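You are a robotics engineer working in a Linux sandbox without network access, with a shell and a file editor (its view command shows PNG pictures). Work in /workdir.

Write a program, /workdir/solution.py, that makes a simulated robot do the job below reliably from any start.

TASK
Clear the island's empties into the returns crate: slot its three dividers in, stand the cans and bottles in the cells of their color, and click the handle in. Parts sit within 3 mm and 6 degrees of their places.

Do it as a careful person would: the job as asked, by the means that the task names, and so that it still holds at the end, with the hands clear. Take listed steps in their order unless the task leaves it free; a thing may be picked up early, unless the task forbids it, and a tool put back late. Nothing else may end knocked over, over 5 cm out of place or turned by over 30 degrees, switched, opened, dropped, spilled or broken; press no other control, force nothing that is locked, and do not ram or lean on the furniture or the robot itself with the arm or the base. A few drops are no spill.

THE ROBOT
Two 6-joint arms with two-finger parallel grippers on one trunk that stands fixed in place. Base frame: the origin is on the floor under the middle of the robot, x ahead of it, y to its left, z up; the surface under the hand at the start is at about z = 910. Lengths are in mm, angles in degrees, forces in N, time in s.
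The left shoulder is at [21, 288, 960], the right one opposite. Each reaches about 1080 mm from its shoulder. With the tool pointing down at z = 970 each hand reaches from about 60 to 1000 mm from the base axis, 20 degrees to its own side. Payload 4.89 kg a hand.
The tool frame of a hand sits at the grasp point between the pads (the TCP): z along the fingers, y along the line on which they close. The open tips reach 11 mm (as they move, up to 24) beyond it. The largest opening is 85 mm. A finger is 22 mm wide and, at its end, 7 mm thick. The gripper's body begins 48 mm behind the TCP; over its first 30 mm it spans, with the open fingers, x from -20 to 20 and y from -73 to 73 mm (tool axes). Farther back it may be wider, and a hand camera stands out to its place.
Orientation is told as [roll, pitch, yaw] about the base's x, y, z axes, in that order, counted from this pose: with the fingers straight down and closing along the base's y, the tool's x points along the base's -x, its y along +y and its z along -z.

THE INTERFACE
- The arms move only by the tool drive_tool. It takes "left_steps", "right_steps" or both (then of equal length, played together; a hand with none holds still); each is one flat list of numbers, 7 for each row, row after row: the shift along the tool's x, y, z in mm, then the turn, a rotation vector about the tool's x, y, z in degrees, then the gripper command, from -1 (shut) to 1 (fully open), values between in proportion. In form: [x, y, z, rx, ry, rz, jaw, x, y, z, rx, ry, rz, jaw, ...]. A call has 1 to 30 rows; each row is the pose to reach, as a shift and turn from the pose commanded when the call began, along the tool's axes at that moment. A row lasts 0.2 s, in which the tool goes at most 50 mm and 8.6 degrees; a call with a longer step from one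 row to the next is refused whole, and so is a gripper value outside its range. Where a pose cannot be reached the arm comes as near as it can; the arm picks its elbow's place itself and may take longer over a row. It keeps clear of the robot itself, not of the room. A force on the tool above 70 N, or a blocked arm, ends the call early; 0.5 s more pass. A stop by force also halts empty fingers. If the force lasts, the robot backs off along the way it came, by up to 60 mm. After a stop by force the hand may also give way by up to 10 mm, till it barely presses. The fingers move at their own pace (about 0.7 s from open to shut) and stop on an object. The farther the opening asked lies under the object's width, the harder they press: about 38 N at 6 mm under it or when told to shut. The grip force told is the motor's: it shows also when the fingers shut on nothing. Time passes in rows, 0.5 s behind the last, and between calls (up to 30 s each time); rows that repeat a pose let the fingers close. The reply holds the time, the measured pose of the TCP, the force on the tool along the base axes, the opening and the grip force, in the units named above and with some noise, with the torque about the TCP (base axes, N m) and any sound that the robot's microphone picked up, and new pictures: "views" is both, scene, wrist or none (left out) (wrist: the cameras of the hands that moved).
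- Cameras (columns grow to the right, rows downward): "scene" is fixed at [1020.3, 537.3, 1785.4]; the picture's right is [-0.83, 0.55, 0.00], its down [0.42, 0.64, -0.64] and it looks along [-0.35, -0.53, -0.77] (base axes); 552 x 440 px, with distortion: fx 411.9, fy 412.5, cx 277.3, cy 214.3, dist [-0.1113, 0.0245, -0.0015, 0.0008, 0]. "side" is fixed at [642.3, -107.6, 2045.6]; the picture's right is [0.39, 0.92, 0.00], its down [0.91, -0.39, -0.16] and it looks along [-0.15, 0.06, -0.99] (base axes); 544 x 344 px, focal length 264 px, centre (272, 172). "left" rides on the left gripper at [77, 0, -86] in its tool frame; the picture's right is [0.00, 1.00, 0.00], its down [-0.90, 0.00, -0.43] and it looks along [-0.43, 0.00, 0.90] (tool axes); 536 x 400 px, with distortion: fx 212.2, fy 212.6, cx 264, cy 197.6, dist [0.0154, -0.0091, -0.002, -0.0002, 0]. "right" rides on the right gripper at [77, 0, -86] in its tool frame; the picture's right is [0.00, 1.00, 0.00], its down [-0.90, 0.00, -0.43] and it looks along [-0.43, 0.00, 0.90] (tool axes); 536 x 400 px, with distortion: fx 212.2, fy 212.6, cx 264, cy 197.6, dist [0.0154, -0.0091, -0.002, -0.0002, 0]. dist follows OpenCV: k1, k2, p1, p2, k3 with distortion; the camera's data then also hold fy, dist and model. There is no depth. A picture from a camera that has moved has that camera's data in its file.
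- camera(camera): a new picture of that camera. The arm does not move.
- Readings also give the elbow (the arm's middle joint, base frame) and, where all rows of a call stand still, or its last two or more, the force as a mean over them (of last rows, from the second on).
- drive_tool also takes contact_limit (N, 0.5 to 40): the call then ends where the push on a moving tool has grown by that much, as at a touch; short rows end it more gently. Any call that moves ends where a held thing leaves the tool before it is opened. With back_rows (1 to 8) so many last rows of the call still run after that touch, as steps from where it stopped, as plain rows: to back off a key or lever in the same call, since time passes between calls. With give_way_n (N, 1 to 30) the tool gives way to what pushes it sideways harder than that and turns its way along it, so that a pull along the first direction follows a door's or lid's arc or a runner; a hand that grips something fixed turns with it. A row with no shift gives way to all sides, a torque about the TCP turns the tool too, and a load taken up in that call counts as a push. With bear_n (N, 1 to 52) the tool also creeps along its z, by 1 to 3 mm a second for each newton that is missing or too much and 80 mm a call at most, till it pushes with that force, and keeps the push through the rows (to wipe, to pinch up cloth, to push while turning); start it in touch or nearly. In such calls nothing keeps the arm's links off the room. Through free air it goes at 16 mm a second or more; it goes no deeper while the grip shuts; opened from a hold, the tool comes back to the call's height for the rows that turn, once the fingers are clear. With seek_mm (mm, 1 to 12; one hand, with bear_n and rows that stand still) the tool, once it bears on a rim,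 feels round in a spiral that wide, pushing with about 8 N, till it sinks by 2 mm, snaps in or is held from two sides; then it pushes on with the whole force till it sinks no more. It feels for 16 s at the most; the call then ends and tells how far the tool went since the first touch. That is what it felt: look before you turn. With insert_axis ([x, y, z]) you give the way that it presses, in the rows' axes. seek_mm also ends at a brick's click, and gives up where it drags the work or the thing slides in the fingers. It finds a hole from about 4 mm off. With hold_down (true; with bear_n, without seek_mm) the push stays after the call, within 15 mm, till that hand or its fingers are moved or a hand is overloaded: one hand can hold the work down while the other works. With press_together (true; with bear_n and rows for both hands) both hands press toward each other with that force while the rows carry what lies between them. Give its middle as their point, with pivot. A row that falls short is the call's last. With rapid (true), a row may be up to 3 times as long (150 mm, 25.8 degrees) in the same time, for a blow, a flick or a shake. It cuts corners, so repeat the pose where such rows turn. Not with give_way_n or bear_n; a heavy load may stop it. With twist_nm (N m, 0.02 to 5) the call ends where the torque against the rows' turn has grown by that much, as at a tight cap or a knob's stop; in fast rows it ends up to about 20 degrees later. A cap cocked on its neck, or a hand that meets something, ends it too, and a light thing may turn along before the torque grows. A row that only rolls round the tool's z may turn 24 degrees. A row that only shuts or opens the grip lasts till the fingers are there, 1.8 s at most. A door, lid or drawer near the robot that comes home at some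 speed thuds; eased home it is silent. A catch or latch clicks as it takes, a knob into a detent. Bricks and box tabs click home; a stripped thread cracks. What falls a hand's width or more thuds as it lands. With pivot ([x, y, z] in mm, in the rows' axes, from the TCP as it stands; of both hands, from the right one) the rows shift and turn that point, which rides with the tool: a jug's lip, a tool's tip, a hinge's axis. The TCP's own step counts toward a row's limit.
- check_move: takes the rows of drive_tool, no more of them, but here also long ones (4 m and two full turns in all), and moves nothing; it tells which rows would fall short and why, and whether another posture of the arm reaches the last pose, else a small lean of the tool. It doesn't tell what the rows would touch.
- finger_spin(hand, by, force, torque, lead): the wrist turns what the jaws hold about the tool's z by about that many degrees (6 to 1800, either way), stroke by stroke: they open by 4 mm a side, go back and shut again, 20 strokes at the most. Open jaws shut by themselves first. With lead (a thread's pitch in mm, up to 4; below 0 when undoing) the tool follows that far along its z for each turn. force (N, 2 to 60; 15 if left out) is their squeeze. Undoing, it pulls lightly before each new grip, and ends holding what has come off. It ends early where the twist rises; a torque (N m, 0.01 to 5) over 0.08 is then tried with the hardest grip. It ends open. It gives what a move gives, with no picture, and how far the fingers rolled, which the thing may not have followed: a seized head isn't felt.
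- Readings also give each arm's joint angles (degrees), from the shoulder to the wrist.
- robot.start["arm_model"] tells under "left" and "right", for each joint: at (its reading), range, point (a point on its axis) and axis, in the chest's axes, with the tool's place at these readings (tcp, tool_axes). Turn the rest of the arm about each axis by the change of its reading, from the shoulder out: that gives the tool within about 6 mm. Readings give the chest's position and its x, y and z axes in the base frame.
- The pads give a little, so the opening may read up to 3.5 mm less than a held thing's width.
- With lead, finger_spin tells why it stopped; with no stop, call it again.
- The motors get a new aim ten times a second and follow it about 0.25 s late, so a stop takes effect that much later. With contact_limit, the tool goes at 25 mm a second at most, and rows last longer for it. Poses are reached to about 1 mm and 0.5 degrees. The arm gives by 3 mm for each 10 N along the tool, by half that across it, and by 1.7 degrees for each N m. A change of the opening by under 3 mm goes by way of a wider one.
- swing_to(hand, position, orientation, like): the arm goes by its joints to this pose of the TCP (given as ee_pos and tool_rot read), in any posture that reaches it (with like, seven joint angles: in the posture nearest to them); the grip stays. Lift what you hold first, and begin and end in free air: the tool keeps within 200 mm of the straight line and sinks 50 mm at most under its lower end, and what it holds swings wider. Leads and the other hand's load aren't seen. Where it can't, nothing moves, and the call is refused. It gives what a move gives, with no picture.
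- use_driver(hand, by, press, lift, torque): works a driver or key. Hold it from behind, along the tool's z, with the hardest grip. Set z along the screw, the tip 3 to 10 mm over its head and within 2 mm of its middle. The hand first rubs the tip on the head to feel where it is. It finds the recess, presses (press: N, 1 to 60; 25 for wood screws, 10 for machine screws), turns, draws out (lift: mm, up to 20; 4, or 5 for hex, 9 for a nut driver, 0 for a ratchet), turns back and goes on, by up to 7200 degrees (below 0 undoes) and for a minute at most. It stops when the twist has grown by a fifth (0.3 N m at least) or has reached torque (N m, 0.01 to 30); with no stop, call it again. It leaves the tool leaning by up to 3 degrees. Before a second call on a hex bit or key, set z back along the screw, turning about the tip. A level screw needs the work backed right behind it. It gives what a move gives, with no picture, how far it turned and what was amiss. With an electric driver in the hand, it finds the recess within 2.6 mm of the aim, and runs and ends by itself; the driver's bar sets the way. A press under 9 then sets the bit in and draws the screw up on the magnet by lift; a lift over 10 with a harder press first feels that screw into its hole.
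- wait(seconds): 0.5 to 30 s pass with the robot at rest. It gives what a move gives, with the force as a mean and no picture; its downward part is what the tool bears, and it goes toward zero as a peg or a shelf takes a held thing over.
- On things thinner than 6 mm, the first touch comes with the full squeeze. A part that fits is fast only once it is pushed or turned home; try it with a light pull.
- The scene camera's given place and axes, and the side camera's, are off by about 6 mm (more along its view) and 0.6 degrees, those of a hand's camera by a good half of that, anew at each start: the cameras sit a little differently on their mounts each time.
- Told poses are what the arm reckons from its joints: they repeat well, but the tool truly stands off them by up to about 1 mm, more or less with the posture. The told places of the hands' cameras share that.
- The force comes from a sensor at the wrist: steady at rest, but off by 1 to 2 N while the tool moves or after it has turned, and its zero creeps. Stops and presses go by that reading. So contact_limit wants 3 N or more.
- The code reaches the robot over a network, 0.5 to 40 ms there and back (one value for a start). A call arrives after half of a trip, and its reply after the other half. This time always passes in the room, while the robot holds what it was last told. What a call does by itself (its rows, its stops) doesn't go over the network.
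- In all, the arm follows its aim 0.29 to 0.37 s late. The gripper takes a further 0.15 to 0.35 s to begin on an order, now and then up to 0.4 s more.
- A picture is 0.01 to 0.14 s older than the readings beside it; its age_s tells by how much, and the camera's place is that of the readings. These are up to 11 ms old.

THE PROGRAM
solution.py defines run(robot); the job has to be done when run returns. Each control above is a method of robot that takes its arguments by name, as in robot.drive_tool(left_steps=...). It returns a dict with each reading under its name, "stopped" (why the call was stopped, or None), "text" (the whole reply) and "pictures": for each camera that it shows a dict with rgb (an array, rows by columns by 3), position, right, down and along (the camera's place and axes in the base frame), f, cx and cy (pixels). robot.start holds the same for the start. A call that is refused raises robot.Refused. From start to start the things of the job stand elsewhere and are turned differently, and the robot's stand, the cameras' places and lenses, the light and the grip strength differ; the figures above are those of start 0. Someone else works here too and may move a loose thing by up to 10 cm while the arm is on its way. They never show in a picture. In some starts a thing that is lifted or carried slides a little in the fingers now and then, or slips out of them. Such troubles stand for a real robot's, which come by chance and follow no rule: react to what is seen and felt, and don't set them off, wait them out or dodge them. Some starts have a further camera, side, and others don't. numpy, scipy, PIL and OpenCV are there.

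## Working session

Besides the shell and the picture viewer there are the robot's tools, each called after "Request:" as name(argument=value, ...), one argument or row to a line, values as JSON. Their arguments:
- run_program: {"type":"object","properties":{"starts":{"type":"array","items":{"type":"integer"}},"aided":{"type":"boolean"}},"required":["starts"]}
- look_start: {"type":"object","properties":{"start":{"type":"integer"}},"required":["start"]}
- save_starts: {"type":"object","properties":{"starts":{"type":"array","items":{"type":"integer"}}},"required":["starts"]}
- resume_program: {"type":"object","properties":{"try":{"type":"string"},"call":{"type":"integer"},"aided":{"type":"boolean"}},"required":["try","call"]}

Start 0 reads:
t: 0.0
left_ee_pos: [443.8, 167.1, 1228.3]
left_tool_rot: [0.0, 0.0, 0.0]
left_ft_force: [0.0, 0.0, 0.0]
left_ft_torque: [0.0, 0.0, 0.0]
left_finger_gap: 85.2
left_finger_force: 0.0
left_joint angles: [16.4, -5.8, 0.0, 82.9, 77.1, 90.0, 16.4]
left_elbow: [16.9, 425.1, 1383.0]
right_ee_pos: [504.1, -245.6, 1228.7]
right_tool_rot: [0.0, 0.0, 0.0]
right_ft_force: [0.0, 0.0, 0.0]
right_ft_torque: [0.0, 0.0, 0.0]
right_finger_gap: 85.2
right_finger_force: 0.2
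right_joint angles: [5.1, -3.3, 0.0, 80.6, 77.2, 90.0, 5.1]
right_elbow: [35.0, -415.0, 1384.1]
chest position: [0.0, -0.1, 960.0]
chest axes: [[1.0, 0.0, 0.0], [0.0, 1.0, 0.0], [0.0, 0.0, 1.0]]
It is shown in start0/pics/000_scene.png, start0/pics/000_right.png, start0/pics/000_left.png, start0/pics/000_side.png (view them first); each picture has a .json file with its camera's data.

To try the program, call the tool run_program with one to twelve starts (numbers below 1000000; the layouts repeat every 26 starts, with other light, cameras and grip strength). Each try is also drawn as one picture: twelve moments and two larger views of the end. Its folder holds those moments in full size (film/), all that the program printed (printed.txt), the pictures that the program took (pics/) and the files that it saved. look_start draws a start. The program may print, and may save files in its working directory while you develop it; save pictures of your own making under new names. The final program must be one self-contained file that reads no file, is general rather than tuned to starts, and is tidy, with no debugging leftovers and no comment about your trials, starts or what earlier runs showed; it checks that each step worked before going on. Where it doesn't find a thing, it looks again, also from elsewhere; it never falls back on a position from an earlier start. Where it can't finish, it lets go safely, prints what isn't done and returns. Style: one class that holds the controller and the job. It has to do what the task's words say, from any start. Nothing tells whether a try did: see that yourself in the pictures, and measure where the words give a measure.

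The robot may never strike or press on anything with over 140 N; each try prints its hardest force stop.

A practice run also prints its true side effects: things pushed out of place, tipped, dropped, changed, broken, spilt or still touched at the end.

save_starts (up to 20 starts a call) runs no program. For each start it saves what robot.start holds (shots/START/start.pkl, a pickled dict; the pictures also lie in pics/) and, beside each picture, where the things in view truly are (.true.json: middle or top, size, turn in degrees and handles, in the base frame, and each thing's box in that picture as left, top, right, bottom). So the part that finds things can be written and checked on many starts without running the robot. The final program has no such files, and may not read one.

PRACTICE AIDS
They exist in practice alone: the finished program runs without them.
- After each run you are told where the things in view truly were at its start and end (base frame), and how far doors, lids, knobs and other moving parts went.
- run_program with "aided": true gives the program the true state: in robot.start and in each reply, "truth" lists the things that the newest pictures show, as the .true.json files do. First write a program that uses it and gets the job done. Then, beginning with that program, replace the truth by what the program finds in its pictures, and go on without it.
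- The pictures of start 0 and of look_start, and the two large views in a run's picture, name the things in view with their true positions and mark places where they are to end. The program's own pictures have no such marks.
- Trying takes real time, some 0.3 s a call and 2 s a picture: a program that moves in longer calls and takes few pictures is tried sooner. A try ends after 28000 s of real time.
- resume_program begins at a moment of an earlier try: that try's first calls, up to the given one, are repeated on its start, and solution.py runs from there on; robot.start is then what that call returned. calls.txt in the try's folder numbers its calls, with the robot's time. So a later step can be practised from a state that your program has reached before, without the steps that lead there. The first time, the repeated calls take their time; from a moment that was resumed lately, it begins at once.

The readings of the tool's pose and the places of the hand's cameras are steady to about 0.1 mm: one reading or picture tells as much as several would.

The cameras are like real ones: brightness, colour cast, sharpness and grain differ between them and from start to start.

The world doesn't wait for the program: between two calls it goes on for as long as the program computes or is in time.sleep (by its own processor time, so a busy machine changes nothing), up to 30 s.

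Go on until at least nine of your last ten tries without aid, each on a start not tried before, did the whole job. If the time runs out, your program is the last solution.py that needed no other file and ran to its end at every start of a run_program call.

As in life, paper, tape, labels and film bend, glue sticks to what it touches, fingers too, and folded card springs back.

```bash
cd /workdir; ls -laR . | head -50; for f in start0/pics/*.json; do echo $f; cat $f; echo; done; nproc; free -g; python3 -V
```

```text
.:
total 16
drwxr-xr-x  4 agent agent 4096 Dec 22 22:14 .
drwxr-xr-x 22 root  root  4096 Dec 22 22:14 ..
drwxr-xr-x  2 agent agent 4096 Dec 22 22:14 pics
drwxr-xr-x  3 agent agent 4096 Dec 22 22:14 start0

./pics:
total 8
drwxr-xr-x 2 agent agent 4096 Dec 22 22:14 .
drwxr-xr-x 4 agent agent 4096 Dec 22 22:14 ..

./start0:
total 12
drwxr-xr-x 3 agent agent 4096 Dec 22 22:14 .
drwxr-xr-x 4 agent agent 4096 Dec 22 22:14 ..
drwxr-xr-x 2 agent agent 4096 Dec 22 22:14 pics

./start0/pics:
total 1272
drwxr-xr-x 2 agent agent   4096 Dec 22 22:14 .
drwxr-xr-x 3 agent agent   4096 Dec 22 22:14 ..
-rw-r--r-- 1 agent agent    274 Jan  1  1970 000_left.json
-rw-r--r-- 1 agent agent 273737 Jan  1  1970 000_left.png
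-rw-r--r-- 1 agent agent    272 Jan  1  1970 000_right.json
-rw-r--r-- 1 agent agent 309171 Jan  1  1970 000_right.png
-rw-r--r-- 1 agent agent    276 Jan  1  1970 000_scene.json
-rw-r--r-- 1 agent agent 382378 Jan  1  1970 000_scene.png
-rw-r--r-- 1 agent agent    195 Jan  1  1970 000_side.json
-rw-r--r-- 1 agent agent 305220 Jan  1  1970 000_side.png
start0/pics/000_left.json
{"position": [366.9, 167.5, 1314.4], "right": [-0.0008, 1.0, -0.0005], "down": [0.9024, 0.0009, 0.4308], "along": [0.4308, -0.0001, -0.9024], "f": 212.2, "cx": 264.0, "cy": 197.6, "fy": 212.6, "dist": [0.0154, -0.0091, -0.002, -0.0002, 0], "model": "radial", "age_s": 0.111}
start0/pics/000_right.json
{"position": [426.5, -245.9, 1314.8], "right": [-0.001, 1.0, -0.0002], "down": [0.9028, 0.001, 0.4301], "along": [0.4301, 0.0002, -0.9028], "f": 212.2, "cx": 264.0, "cy": 197.6, "fy": 212.6, "dist": [0.0154, -0.0091, -0.002, -0.0002, 0], "model": "radial", "age_s": 0.107}
start0/pics/000_scene.json
{"position": [1020.3, 537.3, 1785.4], "right": [-0.8342, 0.5515, 0.0], "down": [0.4239, 0.6411, -0.6398], "along": [-0.3528, -0.5337, -0.7686], "f": 411.9, "cx": 277.3, "cy": 214.3, "fy": 412.5, "dist": [-0.1113, 0.0245, -0.0015, 0.0008, 0], "model": "radial", "age_s": 0.097}
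start0/pics/000_side.json
{"position": [642.3, -107.6, 2045.6], "right": [0.3904, 0.9207, 0.0], "down": [0.9086, -0.3853, -0.1614], "along": [-0.1486, 0.063, -0.9869], "f": 263.9, "cx": 272.0, "cy": 172.0, "age_s": 0.099}
2
               total        used        free      shared  buff/cache   available
Mem:               3           0           3           0           0           3
Swap:              0           0           0
Python 3.13.15
```

View /workdir/start0/pics/000_scene.png

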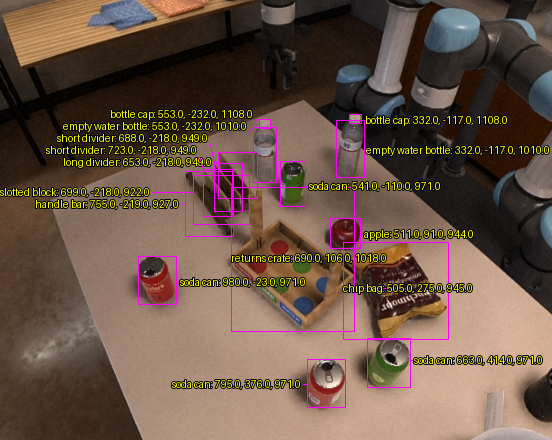

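View /workdir/start0/pics/000_right.png

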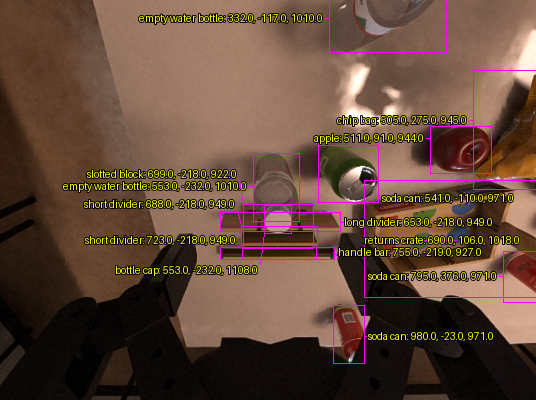

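View /workdir/start0/pics/000_left.png

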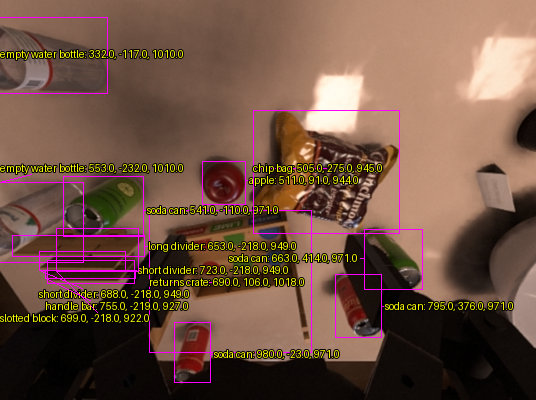

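View /workdir/start0/pics/000_side.png

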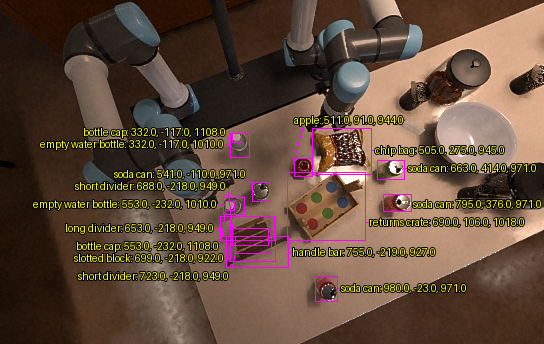

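Request:
save_starts(
  starts=[0,1,2,3,4,5,6,7,8,9,10,11,12,13,14,15,16,17,18,19],
)

```text
shots/0: start.pkl, pics/000_scene.true.json, pics/000_right.true.json, pics/000_left.true.json, pics/000_side.true.json
shots/1: start.pkl, pics/000_scene.true.json, pics/000_right.true.json, pics/000_left.true.json, pics/000_side.true.json
shots/2: start.pkl, pics/000_scene.true.json, pics/000_right.true.json, pics/000_left.true.json, pics/000_side.true.json
shots/3: start.pkl, pics/000_scene.true.json, pics/000_right.true.json, pics/000_left.true.json, pics/000_side.true.json
shots/4: start.pkl, pics/000_scene.true.json, pics/000_right.true.json, pics/000_left.true.json, pics/000_side.true.json
shots/5: start.pkl, pics/000_scene.true.json, pics/000_right.true.json, pics/000_left.true.json, pics/000_side.true.json
shots/6: start.pkl, pics/000_scene.true.json, pics/000_right.true.json, pics/000_left.true.json, pics/000_side.true.json
shots/7: start.pkl, pics/000_scene.true.json, pics/000_right.true.json, pics/000_left.true.json, pics/000_side.true.json
shots/8: start.pkl, pics/000_scene.true.json, pics/000_right.true.json, pics/000_left.true.json, pics/000_side.true.json
shots/9: start.pkl, pics/000_scene.true.json, pics/000_right.true.json, pics/000_left.true.json, pics/000_side.true.json
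shots/10: start.pkl, pics/000_scene.true.json, pics/000_right.true.json, pics/000_left.true.json, pics/000_side.true.json
shots/11: start.pkl, pics/000_scene.true.json, pics/000_right.true.json, pics/000_left.true.json, pics/000_side.true.json
shots/12: start.pkl, pics/000_scene.true.json, pics/000_right.true.json, pics/000_left.true.json, pics/000_side.true.json
shots/13: start.pkl, pics/000_scene.true.json, pics/000_right.true.json, pics/000_left.true.json, pics/000_side.true.json
shots/14: start.pkl, pics/000_scene.true.json, pics/000_right.true.json, pics/000_left.true.json, pics/000_side.true.json
shots/15: start.pkl, pics/000_scene.true.json, pics/000_right.true.json, pics/000_left.true.json, pics/000_side.true.json
shots/16: start.pkl, pics/000_scene.true.json, pics/000_right.true.json, pics/000_left.true.json, pics/000_side.true.json
shots/17: start.pkl, pics/000_scene.true.json, pics/000_right.true.json, pics/000_left.true.json, pics/000_side.true.json
shots/18: start.pkl, pics/000_scene.true.json, pics/000_right.true.json, pics/000_left.true.json, pics/000_side.true.json
shots/19: start.pkl, pics/000_scene.true.json, pics/000_right.true.json, pics/000_left.true.json, pics/000_side.true.json
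```

Request:
save_starts(
  starts=[20,21,22,23,24,25,26,27,28,29,30,31,32,33,34,35,36,37,38,39],
)

```text
shots/20: start.pkl, pics/000_scene.true.json, pics/000_right.true.json, pics/000_left.true.json, pics/000_side.true.json
shots/21: start.pkl, pics/000_scene.true.json, pics/000_right.true.json, pics/000_left.true.json, pics/000_side.true.json
shots/22: start.pkl, pics/000_scene.true.json, pics/000_right.true.json, pics/000_left.true.json, pics/000_side.true.json
shots/23: start.pkl, pics/000_scene.true.json, pics/000_right.true.json, pics/000_left.true.json, pics/000_side.true.json
shots/24: start.pkl, pics/000_scene.true.json, pics/000_right.true.json, pics/000_left.true.json, pics/000_side.true.json
shots/25: start.pkl, pics/000_scene.true.json, pics/000_right.true.json, pics/000_left.true.json, pics/000_side.true.json
shots/26: start.pkl, pics/000_scene.true.json, pics/000_right.true.json, pics/000_left.true.json, pics/000_side.true.json
shots/27: start.pkl, pics/000_scene.true.json, pics/000_right.true.json, pics/000_left.true.json, pics/000_side.true.json
shots/28: start.pkl, pics/000_scene.true.json, pics/000_right.true.json, pics/000_left.true.json, pics/000_side.true.json
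shots/29: start.pkl, pics/000_scene.true.json, pics/000_right.true.json, pics/000_left.true.json, pics/000_side.true.json
shots/30: start.pkl, pics/000_scene.true.json, pics/000_right.true.json, pics/000_left.true.json, pics/000_side.true.json
shots/31: start.pkl, pics/000_scene.true.json, pics/000_right.true.json, pics/000_left.true.json, pics/000_side.true.json
shots/32: start.pkl, pics/000_scene.true.json, pics/000_right.true.json, pics/000_left.true.json, pics/000_side.true.json
shots/33: start.pkl, pics/000_scene.true.json, pics/000_right.true.json, pics/000_left.true.json, pics/000_side.true.json
shots/34: start.pkl, pics/000_scene.true.json, pics/000_right.true.json, pics/000_left.true.json, pics/000_side.true.json
shots/35: start.pkl, pics/000_scene.true.json, pics/000_right.true.json, pics/000_left.true.json, pics/000_side.true.json
shots/36: start.pkl, pics/000_scene.true.json, pics/000_right.true.json, pics/000_left.true.json, pics/000_side.true.json
shots/37: start.pkl, pics/000_scene.true.json, pics/000_right.true.json, pics/000_left.true.json, pics/000_side.true.json
shots/38: start.pkl, pics/000_scene.true.json, pics/000_right.true.json, pics/000_left.true.json, pics/000_side.true.json
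shots/39: start.pkl, pics/000_scene.true.json, pics/000_right.true.json, pics/000_left.true.json, pics/000_side.true.json
```

```bash
cd /workdir; ls -R shots/0; cat shots/0/pics/000_scene.true.json; echo; python3 -c "
import pickle
d=pickle.load(open('shots/0/start.pkl','rb'))
for k,v in d.items():
    if k=='pictures':
        for c,p in v.items(): print(c,{a:(b if a!='rgb' else b.shape) for a,b in p.items()})
    else: print(k,repr(v))
"; pip list 2>/dev/null
```

```text
shots/0:
pics
start.pkl

shots/0/pics:
000_left.json
000_left.png
000_left.true.json
000_right.json
000_right.png
000_right.true.json
000_scene.json
000_scene.png
000_scene.true.json
000_side.json
000_side.png
000_side.true.json
{"time_s": 0.0, "things": [{"name": "returns crate", "centre": [690.0, 106.0, 1018.0], "size": [248.0, 169.0, 217.0], "yaw": 102.0, "tilt": 0, "foot_top_z": [910.0, 1127.0], "box": [231, 187, 354, 331]}, {"name": "long divider", "centre": [653.0, -218.0, 949.0], "size": [230.0, 5.0, 62.0], "yaw": 90.0, "tilt": 0, "foot_top_z": [918.0, 980.0], "box": [218, 152, 257, 198]}, {"name": "short divider", "centre": [723.0, -218.0, 949.0], "size": [151.0, 5.0, 62.0], "yaw": 90.0, "tilt": 0, "foot_top_z": [918.0, 980.0], "box": [203, 169, 232, 216]}, {"name": "short divider", "centre": [688.0, -218.0, 949.0], "size": [151.0, 5.0, 62.0], "yaw": 90.0, "tilt": 0, "foot_top_z": [918.0, 980.0], "box": [214, 163, 242, 211]}, {"name": "soda can", "centre": [980.0, -23.0, 971.0], "size": [66.0, 64.0, 122.0], "yaw": 147.0, "tilt": 0, "foot_top_z": [910.0, 1032.0], "box": [138, 256, 176, 304]}, {"name": "soda can", "centre": [795.0, 376.0, 971.0], "size": [66.0, 64.0, 122.0], "yaw": -28.0, "tilt": 0, "foot_top_z": [910.0, 1032.0], "box": [307, 359, 345, 407]}, {"name": "soda can", "centre": [541.0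, -110.0, 971.0], "size": [66.0, 64.0, 122.0], "yaw": -143.0, "tilt": 0, "foot_top_z": [910.0, 1032.0], "box": [280, 161, 305, 206]}, {"name": "soda can", "centre": [663.0, 414.0, 971.0], "size": [66.0, 64.0, 122.0], "yaw": 107.0, "tilt": 0, "foot_top_z": [910.0, 1032.0], "box": [367, 338, 410, 387]}, {"name": "empty water bottle", "centre": [332.0, -117.0, 1010.0], "size": [64.0, 62.0, 201.0], "yaw": -22.0, "tilt": 0, "foot_top_z": [910.0, 1111.0], "box": [336, 120, 364, 177]}, {"name": "empty water bottle", "centre": [553.0, -232.0, 1010.0], "size": [64.0, 62.0, 201.0], "yaw": -110.0, "tilt": 0, "foot_top_z": [910.0, 1111.0], "box": [253, 127, 276, 182]}, {"name": "handle bar", "centre": [755.0, -219.0, 927.0], "size": [264.0, 22.0, 18.0], "yaw": 90.0, "tilt": 0, "foot_top_z": [918.0, 936.0], "box": [185, 171, 233, 236]}, {"name": "bottle cap", "centre": [553.0, -232.0, 1108.0], "size": [30.0, 30.0, 12.0], "yaw": -110.0, "tilt": 0, "foot_top_z": [1102.0, 1114.0], "box": [259, 119, 270, 128]}, {"name": "bottle cap", "centre": [332.0, -117.0, 1108.0], "size": [30.0, 30.0, 12.0], "yaw": -22.0, "tilt": 0, "foot_top_z": [1102.0, 1114.0], "box": [349, 114, 361, 123]}, {"name": "apple", "centre": [511.0, 91.0, 944.0], "size": [77.0, 78.0, 68.0], "yaw": 120.0, "tilt": 0, "foot_top_z": [910.0, 978.0], "box": [330, 218, 360, 248]}, {"name": "chip bag", "centre": [505.0, 275.0, 945.0], "corners": [[396.0, 188.0, 928.0], [557.0, 146.0, 938.0], [618.0, 362.0, 937.0], [448.0, 393.0, 953.0]], "top_z": 986.0, "box": [343, 242, 448, 339]}, {"name": "slotted block", "centre": [699.0, -218.0, 922.0], "size": [150.0, 133.0, 24.0], "yaw": 90.0, "tilt": 0, "foot_top_z": [910.0, 934.0], "box": [193, 175, 249, 224]}]}
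stopped None
text 't: 0.0\nleft_ee_pos: [443.8, 167.1, 1228.3]\nleft_tool_rot: [0.0, 0.0, 0.0]\nleft_ft_force: [0.0, 0.0, 0.0]\nleft_ft_torque: [0.0, 0.0, 0.0]\nleft_finger_gap: 85.2\nleft_finger_force: 0.0\nleft_joint angles: [16.4, -5.8, 0.0, 82.9, 77.1, 90.0, 16.4]\nleft_elbow: [16.9, 425.1, 1383.0]\nright_ee_pos: [504.1, -245.6, 1228.7]\nright_tool_rot: [0.0, 0.0, 0.0]\nright_ft_force: [0.0, 0.0, 0.0]\nright_ft_torque: [0.0, 0.0, 0.0]\nright_finger_gap: 85.2\nright_finger_force: 0.2\nright_joint angles: [5.1, -3.3, 0.0, 80.6, 77.2, 90.0, 5.1]\nright_elbow: [35.0, -415.0, 1384.1]\nchest position: [0.0, -0.1, 960.0]\nchest axes: [[1.0, 0.0, 0.0], [0.0, 1.0, 0.0], [0.0, 0.0, 1.0]]'
t 0.0
left_ee_pos [443.8, 167.1, 1228.3]
left_tool_rot [0.0, 0.0, 0.0]
left_ft_force [0.0, 0.0, 0.0]
left_ft_torque [0.0, 0.0, 0.0]
left_finger_gap 85.2
left_finger_force 0.0
left_joint angles [16.4, -5.8, 0.0, 82.9, 77.1, 90.0, 16.4]
left_elbow [16.9, 425.1, 1383.0]
right_ee_pos [504.1, -245.6, 1228.7]
right_tool_rot [0.0, 0.0, 0.0]
right_ft_force [0.0, 0.0, 0.0]
right_ft_torque [0.0, 0.0, 0.0]
right_finger_gap 85.2
right_finger_force 0.2
right_joint angles [5.1, -3.3, 0.0, 80.6, 77.2, 90.0, 5.1]
right_elbow [35.0, -415.0, 1384.1]
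chest position [0.0, -0.1, 960.0]
chest axes [[1.0, 0.0, 0.0], [0.0, 1.0, 0.0], [0.0, 0.0, 1.0]]
scene {'position': array([1020.3,  537.3, 1785.4]), 'right': array([-0.8342,  0.5515,  0.    ]), 'down': array([ 0.4239,  0.6411, -0.6398]), 'along': array([-0.3528, -0.5337, -0.7686]), 'f': 411.9, 'cx': 277.3, 'cy': 214.3, 'fy': 412.5, 'dist': array([-0.1113,  0.0245, -0.0015,  0.0008,  0.    ]), 'model': 'radial', 'age_s': 0.097, 'rgb': (440, 552, 3)}
right {'position': array([ 426.5, -245.9, 1314.8]), 'right': array([-1.e-03,  1.e+00, -2.e-04]), 'down': array([0.9028, 0.001 , 0.4301]), 'along': array([ 4.301e-01,  2.000e-04, -9.028e-01]), 'f': 212.2, 'cx': 264.0, 'cy': 197.6, 'fy': 212.6, 'dist': array([ 0.0154, -0.0091, -0.002 , -0.0002,  0.    ]), 'model': 'radial', 'age_s': 0.107, 'rgb': (400, 536, 3)}
left {'position': array([ 366.9,  167.5, 1314.4]), 'right': array([-8.e-04,  1.e+00, -5.e-04]), 'down': array([9.024e-01, 9.000e-04, 4.308e-01]), 'along': array([ 4.308e-01, -1.000e-04, -9.024e-01]), 'f': 212.2, 'cx': 264.0, 'cy': 197.6, 'fy': 212.6, 'dist': array([ 0.0154, -0.0091, -0.002 , -0.0002,  0.    ]), 'model': 'radial', 'age_s': 0.111, 'rgb': (400, 536, 3)}
side {'position': array([ 642.3, -107.6, 2045.6]), 'right': array([0.3904, 0.9207, 0.    ]), 'down': array([ 0.9086, -0.3853, -0.1614]), 'along': array([-0.1486,  0.063 , -0.9869]), 'f': 263.9, 'cx': 272.0, 'cy': 172.0, 'age_s': 0.099, 'rgb': (344, 544, 3)}
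arm_model {'left': {'at': [16.42, -5.75, 0.0, 82.85, 77.14, 89.99, 16.43], 'range': [[-170.0, 170.0], [-95.0, 112.0], [0.0, 0.0], [2.0, 164.0], [-66.0, 273.0], [-170.0, 170.0], [-175.0, 175.0]], 'point': [[60.0, 420.0, 0.0], [21.0, 287.6, 0.0], [21.0, 287.6, 0.0], [17.2, 425.3, 422.9], [383.7, 317.3, 510.4], [347.8, 195.5, 510.4], [443.8, 167.2, 410.4]], 'axis': [[0.0, 0.0, -1.0], [0.2826, 0.9592, 0.0], [0.0, 0.0, 0.0], [0.2826, 0.9592, 0.0], [-0.2826, -0.9592, 0.0], [0.9592, -0.2826, 0.0007], [-0.0006, 0.0004, 1.0]], 'slides': [False, False, False, False, False, False, False], 'tcp': [443.9, 167.2, 268.4], 'tool_axes': [[-1.0, -0.0002, -0.0006], [-0.0002, 1.0, -0.0004], [0.0006, -0.0004, -1.0]]}, 'right': {'at': [5.11, -3.31, 0.0, 80.58, 77.24, 90.01, 5.08], 'range': [[-170.0, 170.0], [-95.0, 112.0], [0.0, 0.0], [2.0, 164.0], [-66.0, 273.0], [-170.0, 170.0], [-175.0, 175.0]], 'point': [[60.0, -420.0, 0.0], [47.7, -282.5, 0.0], [47.7, -282.5, 0.0], [34.9, -415.2, 424.3], [415.8, -381.2, 510.7], [404.5, -254.7, 510.7], [504.0, -245.8, 410.6]], 'axis': [[0.0, 0.0, 1.0], [-0.089, 0.996, 0.0], [0.0, 0.0, 0.0], [-0.089, 0.996, 0.0], [0.089, -0.996, 0.0], [-0.996, -0.089, 0.0005], [-0.0004, -0.0001, -1.0]], 'slides': [False, False, False, False, False, False, False], 'tcp': [504.0, -245.8, 268.6], 'tool_axes': [[-1.0, -0.0006, 0.0004], [-0.0006, 1.0, -0.0001], [-0.0004, -0.0001, -1.0]]}}
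```

```bash
cd /workdir; python3 -c "
import cv2, numpy, scipy; print(cv2.__version__, numpy.__version__, scipy.__version__)
import importlib
for m in ['torch','sklearn','matplotlib','numba','skimage','jax','mujoco']:
    try: importlib.import_module(m); print(m,'ok')
    except Exception as e: print(m,'no')
"; which gcc g++ cc clang
cat > lay.py <<'E'
import json,pickle,glob,sys
import numpy as np
def truth(s):
    T=[]
    for c in ['scene','side','left','right']:
        try: t=json.load(open(f'shots/{s}/pics/000_{c}.true.json'))['things']
        except: continue
        for x in t:
            if not any(y['name']==x['name'] and y['centre']==x['centre'] for y in T): T.append(x)
    return T
def start(s): return pickle.load(open(f'shots/{s}/start.pkl','rb'))
if __name__=='__main__':
  for s in range(40):
    d=start(s)
    print('==',s,list(d['pictures']),d['left_ee_pos'],d['right_ee_pos'],d['chest position'],d['pictures']['scene']['position'],d['pictures']['scene']['f'],d['pictures']['scene']['rgb'].shape,d['pictures']['left']['f'],d['pictures']['left']['rgb'].shape)
    if s>27: continue
    print('   '+'; '.join(f\"{x['name'].split()[-1] if 'div' not in x['name'] else x['name'][:4]} {[int(v) for v in x['centre']]} {x.get('yaw','') if x['name'].split()[-1] not in ('can','bottle','apple') else ''}{' TILT' if x.get('tilt',0) else ''}\" for x in truth(s) if 'cap' not in x['name']))
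E
sed -i 's/\\"/"/g' lay.py; python3 lay.py
```

```text
4.12.0 2.3.5 1.16.1
torch no
sklearn no
matplotlib no
numba no
skimage no
jax no
mujoco ok
== 0 ['scene', 'right', 'left', 'side'] [443.8, 167.1, 1228.3] [504.1, -245.6, 1228.7] [0.0, -0.1, 960.0] [1020.3  537.3 1785.4] 411.9 (440, 552, 3) 212.2 (400, 536, 3)
   crate [690, 106, 1018] 102.0; long [653, -218, 949] 90.0; shor [723, -218, 949] 90.0; shor [688, -218, 949] 90.0; can [980, -23, 971] ; can [795, 376, 971] ; can [541, -110, 971] ; can [663, 414, 971] ; bottle [332, -117, 1010] ; bottle [553, -232, 1010] ; bar [755, -219, 927] 90.0; apple [511, 91, 944] ; bag [505, 275, 945] ; block [699, -218, 922] 90.0
== 1 ['scene', 'right', 'left', 'side'] [488.2, 274.3, 1215.4] [451.0, -147.9, 1193.9] [0.0, 0.0, 960.1] [1062.5  -89.5 1814.8] 365.4 (440, 552, 3) 212.2 (400, 536, 3)
   crate [625, 184, 1018] 93.0; long [629, -133, 949] 79.0; shor [697, -146, 949] 79.0; shor [663, -139, 949] 79.0; can [832, -135, 971] ; can [827, 311, 971] ; can [402, -5, 971] ; can [619, 408, 971] ; bottle [290, 27, 1010] ; bottle [511, -49, 1010] ; bar [781, 110, 919] 99.0; apple [461, 191, 944] ; bag [455, 375, 945] ; block [674, -142, 922] 79.0
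== 2 ['scene', 'right', 'left', 'side'] [496.4, 261.0, 1244.3] [441.8, -172.4, 1213.9] [0.1, -0.1, 959.9] [1133.1 -393.4 1656.2] 382.8 (440, 552, 3) 212.2 (400, 536, 3)
   crate [633, 205, 1018] 94.0; long [592, -175, 949] 102.0; shor [660, -161, 949] 102.0; shor [626, -168, 949] 102.0; can [813, 160, 971] ; can [925, 192, 971] ; can [550, 17, 971] ; can [700, 545, 971] ; bottle [259, 132, 1010] ; bottle [386, -51, 1010] ; bar [822, -69, 919] 57.0; apple [461, 191, 944] ; bag [455, 375, 945] ; block [637, -166, 922] 102.0
== 3 ['scene', 'right', 'left', 'side'] [483.6, 283.4, 1225.3] [455.9, -132.0, 1206.8] [0.1, -0.1, 960.0] [ 879.5  701.3 1830.9] 417.1 (440, 552, 3) 212.2 (400, 536, 3)
   crate [740, 170, 1018] 90.0; long [694, -140, 949] 69.0; shor [759, -166, 949] 69.0; shor [726, -153, 949] 69.0; can [819, 493, 971] ; can [947, 100, 971] ; can [406, 94, 971] ; can [933, 254, 971] ; bottle [539, 40, 1010] ; bottle [522, -154, 1010] ; bar [789, -177, 927] 69.0; bag [555, 375, 945] ; apple [561, 191, 944] ; block [737, -157, 922] 69.0
== 4 ['scene', 'right', 'left', 'side'] [507.6, 236.6, 1177.9] [508.8, -235.3, 1209.0] [-0.0, -0.0, 960.0] [1221.7  205.8 1722.7] 419.7 (440, 552, 3) 212.2 (400, 536, 3)
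   crate [701, 149, 1018] 88.0; long [675, -162, 949] 79.0; shor [744, -175, 949] 79.0; shor [710, -168, 949] 79.0; can [855, 12, 971] ; can [835, 394, 971] ; can [565, -194, 971] ; can [631, 344, 971] ; bottle [354, 39, 1010] ; bottle [590, -39, 1010] ; bar [776, -181, 927] 79.0; bag [505, 325, 945] ; apple [511, 141, 944] ; block [721, -171, 922] 79.0
== 5 ['scene', 'right', 'left', 'side'] [454.2, 136.0, 1184.1] [519.7, -210.0, 1176.2] [-0.1, 0.0, 960.1] [ 717.4  622.  1813. ] 461.7 (440, 552, 3) 212.2 (400, 536, 3)
   crate [680, 106, 1018] 96.0; long [672, -226, 949] 104.0; shor [740, -210, 949] 104.0; shor [706, -218, 949] 104.0; can [850, 200, 971] ; can [747, 319, 971] ; can [544, -137, 971] ; can [635, 353, 971] ; bottle [434, -121, 1010] ; bottle [470, -2, 1010] ; bar [897, -103, 919] -79.0; apple [511, 141, 944] ; bag [505, 325, 945] ; block [718, -215, 922] 104.0
== 6 ['scene', 'right', 'left', 'side'] [515.9, 218.9, 1197.5] [430.9, -196.9, 1251.4] [-0.2, 0.2, 960.1] [ 958.2 -411.5 1919.1] 382.6 (440, 552, 3) 212.2 (400, 536, 3)
   crate [746, 110, 1018] 93.0; long [650, -168, 949] 54.0; shor [706, -209, 949] 54.0; shor [678, -189, 949] 54.0; can [877, 310, 971] ; can [932, 78, 971] ; can [403, -67, 971] ; can [724, 331, 971] ; bottle [405, 61, 1010] ; bottle [438, -177, 1010] ; bar [901, -177, 919] -134.0; bag [555, 275, 945] ; apple [561, 92, 944] ; block [687, -195, 922] 54.0
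== 7 ['scene', 'right', 'left', 'side'] [513.1, 224.5, 1201.0] [434.2, -191.3, 1253.0] [0.1, -0.2, 960.0] [1016.5 -429.2 1779.6] 382.4 (440, 552, 3) 212.2 (400, 536, 3)
   crate [699, 139, 1018] 73.0; long [664, -158, 949] 77.0; shor [732, -174, 949] 77.0; shor [698, -166, 949] 77.0; can [929, 17, 971] ; can [730, 578, 971] ; can [472, -1, 971] ; can [786, 371, 971] ; bottle [374, 151, 1010] ; bottle [474, -106, 1010] ; bar [763, -181, 927] 77.0; apple [511, 141, 944] ; bag [505, 325, 945] ; block [709, -168, 922] 77.0
== 8 ['scene', 'right', 'left', 'side'] [513.8, 224.7, 1209.1] [355.0, -155.3, 1278.0] [0.1, 0.0, 959.9] [ 961.6  692.  1700.9] 406.6 (440, 552, 3) 212.2 (400, 536, 3)
   crate [748, 80, 1018] 90.0; long [754, -267, 949] 96.0; shor [824, -259, 949] 96.0; shor [789, -263, 949] 96.0; can [670, 288, 971] ; can [908, 184, 971] ; can [636, -115, 971] ; can [807, 421, 971] ; bottle [633, -252, 1010] ; bottle [451, -105, 1010] ; bar [989, -15, 919] -172.0; bag [555, 275, 945] ; apple [561, 91, 944] 
== 9 ['scene', 'right', 'left', 'side'] [444.6, 165.2, 1251.8] [468.7, -307.5, 1267.0] [-0.1, -0.0, 959.9] [1347.6 -787.1 2004.9] 490.0 (440, 552, 3) 212.2 (400, 536, 3)
   crate [797, 28, 1018] 69.0; long [645, -305, 949] 115.0; shor [708, -276, 949] 115.0; shor [676, -290, 949] 115.0; can [954, 233, 971] ; can [846, 420, 971] ; can [463, -158, 971] ; can [675, 237, 971] ; bottle [427, 17, 1010] ; bottle [586, -75, 1010] ; bar [894, -345, 919] 112.0; bag [555, 225, 945] ; apple [561, 41, 944] ; block [687, -286, 922] 115.0
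== 10 ['scene', 'right', 'left', 'side'] [495.3, 262.3, 1178.6] [521.7, -205.2, 1184.8] [0.1, -0.0, 960.1] [ 994.7 -464.1 1690. ] 419.6 (440, 552, 3) 212.2 (400, 536, 3)
   crate [769, 212, 1018] 170.0; long [596, -100, 949] 76.0; shor [665, -116, 949] 76.0; shor [630, -108, 949] 76.0; can [920, -72, 971] ; can [770, 399, 971] ; can [448, -127, 971] ; can [468, 549, 971] ; bottle [303, 131, 1010] ; bottle [562, 118, 1010] ; bar [696, -124, 927] 76.0; apple [461, 191, 944] ; bag [455, 375, 945] ; block [642, -111, 922] 76.0
== 11 ['scene', 'right', 'left', 'side'] [471.5, 48.4, 1154.0] [520.9, -365.5, 1207.3] [0.0, 0.1, 960.1] [1243.2 -305.8 1749.2] 447.2 (440, 552, 3) 212.2 (400, 536, 3)
   crate [722, 22, 1018] 104.0; long [681, -317, 949] 115.0; shor [745, -288, 949] 115.0; shor [713, -303, 949] 115.0; can [921, -157, 971] ; can [660, 443, 971] ; can [480, -123, 971] ; can [860, 229, 971] ; bottle [568, -335, 1010] ; bottle [537, -249, 1010] ; bar [774, -275, 927] 115.0; apple [511, 41, 944] ; bag [505, 225, 945] ; block [723, -298, 922] 115.0
== 12 ['scene', 'right', 'left', 'side'] [501.4, 251.1, 1201.3] [456.1, -130.2, 1194.2] [-0.1, -0.0, 960.1] [1092.2  502.1 1817.7] 434.3 (440, 552, 3) 212.2 (400, 536, 3)
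   crate [676, 163, 1018] 87.0; long [740, -137, 949] 70.0; shor [806, -160, 949] 70.0; shor [773, -148, 949] 70.0; can [907, 217, 971] ; can [901, 68, 971] ; can [497, -14, 971] ; can [784, 421, 971] ; bottle [405, 4, 1010] ; bottle [537, -129, 1010] ; bar [836, -171, 927] 70.0; bag [505, 325, 945] ; apple [511, 141, 944] ; block [784, -152, 922] 70.0
== 13 ['scene', 'right', 'left', 'side'] [468.7, 307.8, 1248.6] [383.7, -58.3, 1225.2] [0.1, -0.0, 960.2] [1204.8 -435.7 2055.2] 492.8 (440, 552, 3) 212.2 (400, 536, 3)
   crate [630, 236, 1018] 96.0; long [568, -70, 949] 85.0; shor [638, -77, 949] 85.0; shor [603, -73, 949] 85.0; can [854, 274, 971] ; can [906, 415, 971] ; can [265, 275, 971] ; can [678, 496, 971] ; bottle [316, 153, 1010] ; bottle [462, -66, 1010] ; bar [811, -60, 919] -100.0; apple [461, 241, 944] ; bag [455, 425, 945] ; block [614, -75, 922] 85.0
== 14 ['scene', 'right', 'left', 'side'] [521.6, 204.5, 1185.9] [510.7, -230.1, 1196.0] [0.1, 0.0, 960.1] [1135.1 -555.3 2021.5] 540.9 (440, 552, 3) 212.2 (400, 536, 3)
   crate [748, 180, 1018] 90.0; long [691, -117, 949] 92.0; shor [761, -114, 949] 92.0; shor [726, -116, 949] 92.0; can [996, 106, 971] ; can [750, 378, 971] ; can [386, 61, 971] ; can [789, 485, 971] ; bottle [585, -41, 1010] ; bottle [925, 230, 1010] ; bar [793, -113, 927] 92.0; apple [561, 191, 944] ; bag [555, 375, 945] ; block [737, -115, 922] 92.0
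== 15 ['scene', 'right', 'left', 'side'] [593.5, 360.8, 1183.9] [513.0, -282.1, 1183.8] [0.1, -0.0, 959.9] [1058.6 -331.8 1794.1] 360.6 (440, 552, 3) 212.2 (400, 536, 3)
   crate [639, 211, 1018] 85.0; long [581, -64, 949] 118.0; shor [642, -31, 949] 118.0; shor [612, -47, 949] 118.0; can [841, 279, 971] ; can [658, 494, 971] ; can [455, 117, 971] ; can [633, 639, 971] ; bottle [243, 243, 1010] ; bottle [823, 108, 1010] ; bar [924, -2, 919] -94.0; bag [455, 425, 945] ; apple [461, 241, 944] ; block [622, -42, 922] 118.0
== 16 ['scene', 'right', 'left', 'side'] [357.8, 150.9, 1277.8] [426.2, -207.5, 1261.0] [-0.1, -0.0, 959.8] [1168.4 -277.4 1850.6] 349.4 (440, 552, 3) 212.2 (400, 536, 3)
   crate [721, 63, 1018] 83.0; long [696, -201, 949] 81.0; shor [765, -212, 949] 81.0; shor [730, -206, 949] 81.0; can [888, 268, 971] ; can [763, 409, 971] ; can [445, -127, 971] ; can [688, 526, 971] ; bottle [310, 103, 1010] ; bottle [539, -30, 1010] ; bar [936, -102, 919] -63.0; apple [511, 91, 944] ; bag [505, 275, 945] 
== 17 ['scene', 'right', 'left', 'side'] [454.2, 136.7, 1207.7] [518.0, -213.9, 1203.6] [-0.1, -0.1, 959.9] [1092.1 -480.6 2059.1] 540.9 (440, 552, 3) 212.2 (400, 536, 3)
   crate [628, 174, 1018] 84.0; long [591, -163, 949] 101.0; shor [660, -149, 949] 101.0; shor [625, -156, 949] 101.0; can [839, -63, 971] ; can [866, 295, 971] ; can [469, -56, 971] ; can [733, 400, 971] ; bottle [338, -11, 1010] ; bottle [445, 64, 1010] ; bar [691, -143, 927] 101.0; apple [461, 191, 944] ; block [637, -154, 922] 101.0; bag [455, 375, 945] 
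== 18 ['scene', 'right', 'left', 'side'] [442.6, 171.7, 1223.5] [462.2, -317.7, 1178.3] [-0.2, -0.0, 960.0] [1033.7  355.5 1784.5] 405.6 (440, 552, 3) 212.2 (400, 536, 3)
   crate [681, 27, 1018] 91.0; long [759, -241, 949] 88.0; shor [829, -242, 949] 88.0; shor [794, -241, 949] 88.0; can [843, 224, 971] ; can [714, 232, 971] ; can [496, -276, 971] ; can [690, 379, 971] ; bottle [304, -55, 1010] ; bottle [493, -98, 1010] ; bar [630, -277, 919] -79.0; bag [505, 225, 945] ; apple [511, 41, 944] ; block [805, -242, 922] 88.0
== 19 ['scene', 'right', 'left', 'side'] [531.0, 320.4, 1195.8] [455.4, -132.5, 1222.4] [-0.1, -0.1, 960.0] [ 731.5  796.6 1754.1] 430.6 (440, 552, 3) 212.2 (400, 536, 3)
   crate [1061, 258, 1018] 137.0; long [782, -89, 949] 73.0; shor [849, -110, 949] 73.0; shor [816, -100, 949] 73.0; can [759, 404, 971] ; can [733, 283, 971] ; can [592, 79, 971] ; can [851, 513, 971] ; bottle [742, 88, 1010] ; bottle [399, 127, 1010] ; bar [880, -119, 927] 73.0; apple [611, 242, 944] ; bag [605, 425, 945] 
== 20 ['scene', 'right', 'left', 'side'] [444.0, 166.7, 1210.9] [493.5, -264.9, 1174.7] [0.1, 0.1, 960.0] [ 931.  -573.  1768.3] 389.1 (440, 552, 3) 212.2 (400, 536, 3)
   crate [727, 99, 1018] 95.0; long [732, -209, 949] 87.0; shor [802, -212, 949] 87.0; shor [767, -210, 949] 87.0; can [982, -160, 971] ; can [972, 384, 971] ; can [568, -37, 971] ; can [851, 328, 971] ; bottle [436, 207, 1010] ; bottle [639, -128, 1010] ; bar [834, -213, 927] 87.0; apple [561, 141, 944] ; bag [555, 325, 945] ; block [778, -211, 922] 87.0
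== 21 ['scene', 'right', 'left', 'side'] [362.3, 138.6, 1262.6] [511.5, -229.9, 1187.7] [0.2, -0.1, 960.1] [ 796.8  792.  1865.9] 408.5 (440, 552, 3) 212.2 (400, 536, 3)
   crate [637, 150, 1018] 88.0; long [582, -150, 949] 89.0; shor [652, -152, 949] 89.0; shor [617, -151, 949] 89.0; can [853, 151, 971] ; can [738, 525, 971] ; can [465, -4, 971] ; can [756, 387, 971] ; bottle [353, -124, 1010] ; bottle [298, 85, 1010] ; bar [862, -98, 919] 130.0; block [629, -151, 922] 89.0; apple [461, 191, 944] ; bag [455, 375, 945] 
== 22 ['scene', 'right', 'left', 'side'] [384.6, 50.4, 1227.7] [496.8, -322.4, 1177.0] [0.0, 0.2, 960.1] [1073.9  367.9 1940.8] 430.3 (440, 552, 3) 212.2 (400, 536, 3)
   crate [783, 52, 1018] 6.0; long [789, -245, 949] 84.0; shor [858, -252, 949] 84.0; shor [824, -249, 949] 84.0; can [992, -156, 971] ; can [723, 262, 971] ; can [681, -298, 971] ; can [701, 431, 971] ; bottle [379, -188, 1010] ; bottle [622, -175, 1010] ; bar [890, -256, 927] 84.0; apple [561, 42, 944] ; bag [555, 225, 945] ; block [835, -250, 922] 84.0
== 23 ['scene', 'right', 'left', 'side'] [421.6, 216.3, 1263.6] [430.4, -198.5, 1272.4] [-0.0, -0.0, 960.2] [1295.5  370.7 2089.1] 540.9 (440, 552, 3) 212.2 (400, 536, 3)
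   crate [679, 172, 1018] 93.0; long [693, -153, 949] 88.0; shor [763, -156, 949] 88.0; shor [728, -155, 949] 88.0; can [941, -98, 971] ; can [764, 393, 971] ; can [381, -17, 971] ; can [838, 140, 971] ; bottle [559, -78, 1010] ; bottle [554, -274, 1010] ; bar [373, -105, 919] 177.0; apple [511, 142, 944] ; bag [505, 325, 945] 
== 24 ['scene', 'right', 'left', 'side'] [448.4, 155.4, 1224.1] [493.1, -267.1, 1248.3] [0.1, 0.1, 959.9] [1029.  -502.2 1760.6] 373.3 (440, 552, 3) 212.2 (400, 536, 3)
   crate [666, 137, 1018] 90.0; long [730, -232, 949] 115.0; shor [794, -203, 949] 115.0; shor [762, -217, 949] 115.0; can [897, 36, 971] ; can [875, 271, 971] ; can [493, -165, 971] ; can [560, 461, 971] ; bottle [359, 149, 1010] ; bottle [605, -121, 1010] ; bar [823, -189, 927] 115.0; apple [511, 141, 944] ; bag [505, 325, 945] ; block [772, -212, 922] 115.0
== 25 ['scene', 'right', 'left', 'side'] [378.9, 83.3, 1252.2] [584.3, -463.5, 1192.9] [0.1, -0.1, 959.9] [1133.8  -18.  1829.3] 413.9 (440, 552, 3) 212.2 (400, 536, 3)
   crate [692, 15, 1018] 102.0; long [659, -299, 949] 107.0; shor [726, -279, 949] 107.0; shor [693, -289, 949] 107.0; can [873, -63, 971] ; can [892, 190, 971] ; can [458, -276, 971] ; can [713, 353, 971] ; bottle [477, -94, 1010] ; bottle [561, -190, 1010] ; bar [757, -270, 927] 107.0; apple [511, 41, 944] ; block [704, -286, 922] 107.0; bag [505, 225, 945] 
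== 26 ['scene', 'right', 'left', 'side'] [452.9, 141.0, 1218.3] [476.7, -295.0, 1263.6] [0.1, 0.0, 960.1] [1003.1  657.6 2173.4] 518.7 (440, 552, 3) 212.2 (400, 536, 3)
   crate [690, 106, 1018] 102.0; long [653, -218, 949] 90.0; shor [723, -218, 949] 90.0; shor [688, -218, 949] 90.0; can [980, -23, 971] ; can [795, 376, 971] ; can [541, -110, 971] ; can [663, 414, 971] ; bottle [332, -117, 1010] ; bottle [553, -232, 1010] ; bar [755, -219, 927] 90.0; apple [511, 91, 944] ; bag [505, 275, 945] ; block [699, -218, 922] 90.0
== 27 ['scene', 'right', 'left', 'side'] [423.1, 214.1, 1282.7] [439.2, -178.4, 1219.3] [-0.1, -0.0, 960.0] [ 842.3 -537.3 2171.9] 540.9 (440, 552, 3) 212.2 (400, 536, 3)
   crate [625, 184, 1018] 93.0; long [629, -133, 949] 79.0; shor [697, -146, 949] 79.0; shor [663, -139, 949] 79.0; can [832, -135, 971] ; can [827, 311, 971] ; can [402, -5, 971] ; can [619, 408, 971] ; bottle [290, 27, 1010] ; bottle [511, -49, 1010] ; bar [781, 110, 919] 99.0; apple [461, 191, 944] ; bag [455, 375, 945] ; block [674, -142, 922] 79.0
== 28 ['scene', 'right', 'left', 'side'] [403.5, 249.4, 1267.3] [455.0, -136.2, 1237.2] [0.0, -0.0, 959.9] [1072.9  145.3 1926.9] 362.4 (440, 552, 3) 212.2 (400, 536, 3)
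== 29 ['scene', 'right', 'left', 'side'] [453.4, 329.5, 1231.0] [371.7, -112.1, 1253.0] [0.1, -0.0, 960.1] [ 771.7  644.  1908.8] 396.1 (440, 552, 3) 212.2 (400, 536, 3)
== 30 ['scene', 'right', 'left', 'side'] [457.2, 125.8, 1208.2] [416.8, -223.7, 1250.9] [-0.0, 0.1, 960.2] [ 854.3 -447.1 1842.2] 401.4 (440, 552, 3) 212.2 (400, 536, 3)
== 31 ['scene', 'right', 'left', 'side'] [446.9, 158.7, 1238.3] [513.5, -224.5, 1216.4] [-0.1, -0.1, 959.8] [ 809.4  507.5 1870.6] 456.7 (440, 552, 3) 212.2 (400, 536, 3)
== 32 ['scene', 'right', 'left', 'side'] [446.8, 158.5, 1219.1] [360.8, -143.9, 1275.8] [0.2, 0.1, 960.0] [ 849.   669.7 1848.4] 482.0 (440, 552, 3) 212.2 (400, 536, 3)
== 33 ['scene', 'right', 'left', 'side'] [354.6, 157.2, 1280.2] [425.5, -210.0, 1268.7] [-0.1, -0.2, 960.0] [ 931.1 -565.2 1696.6] 397.3 (440, 552, 3) 212.2 (400, 536, 3)
== 34 ['scene', 'right', 'left', 'side'] [513.1, 225.3, 1218.1] [489.3, -273.7, 1252.4] [0.0, 0.0, 960.1] [ 763.8  631.9 1812.1] 385.3 (440, 552, 3) 212.2 (400, 536, 3)
== 35 ['scene', 'right', 'left', 'side'] [377.6, 89.8, 1234.6] [493.2, -267.7, 1214.5] [-0.1, 0.1, 960.1] [ 885.2  971.4 2085.3] 540.9 (440, 552, 3) 212.2 (400, 536, 3)
== 36 ['scene', 'right', 'left', 'side'] [417.6, 224.9, 1276.4] [372.2, -109.0, 1276.3] [-0.0, 0.2, 959.9] [1190.7  161.6 1818.7] 388.0 (440, 552, 3) 212.2 (400, 536, 3)
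== 37 ['scene', 'right', 'left', 'side'] [377.1, 90.2, 1258.2] [459.5, -320.8, 1208.8] [0.2, 0.1, 960.2] [1247.5 -325.  1734.2] 435.9 (440, 552, 3) 212.2 (400, 536, 3)
== 38 ['scene', 'right', 'left', 'side'] [515.2, 220.9, 1218.2] [355.4, -156.6, 1271.2] [-0.1, -0.1, 960.0] [1066.8 -302.2 1855.1] 384.4 (440, 552, 3) 212.2 (400, 536, 3)
== 39 ['scene', 'right', 'left', 'side'] [521.9, 333.8, 1238.3] [386.9, -28.4, 1188.9] [0.1, -0.0, 960.0] [ 804.1 -358.4 1871.9] 407.5 (440, 552, 3) 212.2 (400, 536, 3)which: no gcc in (/usr/local/sbin:/usr/local/bin:/usr/sbin:/usr/bin:/sbin:/bin)
which: no g++ in (/usr/local/sbin:/usr/local/bin:/usr/sbin:/usr/bin:/sbin:/bin)
which: no cc in (/usr/local/sbin:/usr/local/bin:/usr/sbin:/usr/bin:/sbin:/bin)
which: no clang in (/usr/local/sbin:/usr/local/bin:/usr/sbin:/usr/bin:/sbin:/bin)
```

```bash
cd /workdir; mkdir -p v; cat > mont.py <<'E'
import cv2,numpy as np
def mont(ims,cols,path,scale=1,labels=None):
    ims=[cv2.resize(i,None,fx=scale,fy=scale,interpolation=cv2.INTER_CUBIC if scale>1 else cv2.INTER_AREA) if scale!=1 else i.copy() for i in ims]
    h=max(i.shape[0] for i in ims);w=max(i.shape[1] for i in ims)
    rows=-(-len(ims)//cols)
    M=np.zeros((rows*h,cols*w,3),np.uint8)
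    for k,i in enumerate(ims):
        i=np.ascontiguousarray(i)
        if i.ndim==2: i=cv2.cvtColor(i,cv2.COLOR_GRAY2RGB)
        if labels: cv2.putText(i,str(labels[k]),(3,14),0,.5,(255,255,0),1)
        M[k//cols*h:k//cols*h+i.shape[0],k%cols*w:k%cols*w+i.shape[1]]=i
    cv2.imwrite(path,M[...,::-1])
E
python3 -c "
from lay import *; from mont import *
mont([start(s)['pictures']['scene']['rgb'] for s in range(0,9)],3,'v/a.jpg',labels=list(range(9)))
mont([start(s)['pictures']['scene']['rgb'] for s in [9,10,14,15,18,19,22,23,25]],3,'v/b.jpg',labels=[9,10,14,15,18,19,22,23,25])
"
```

```text
(no output)
```

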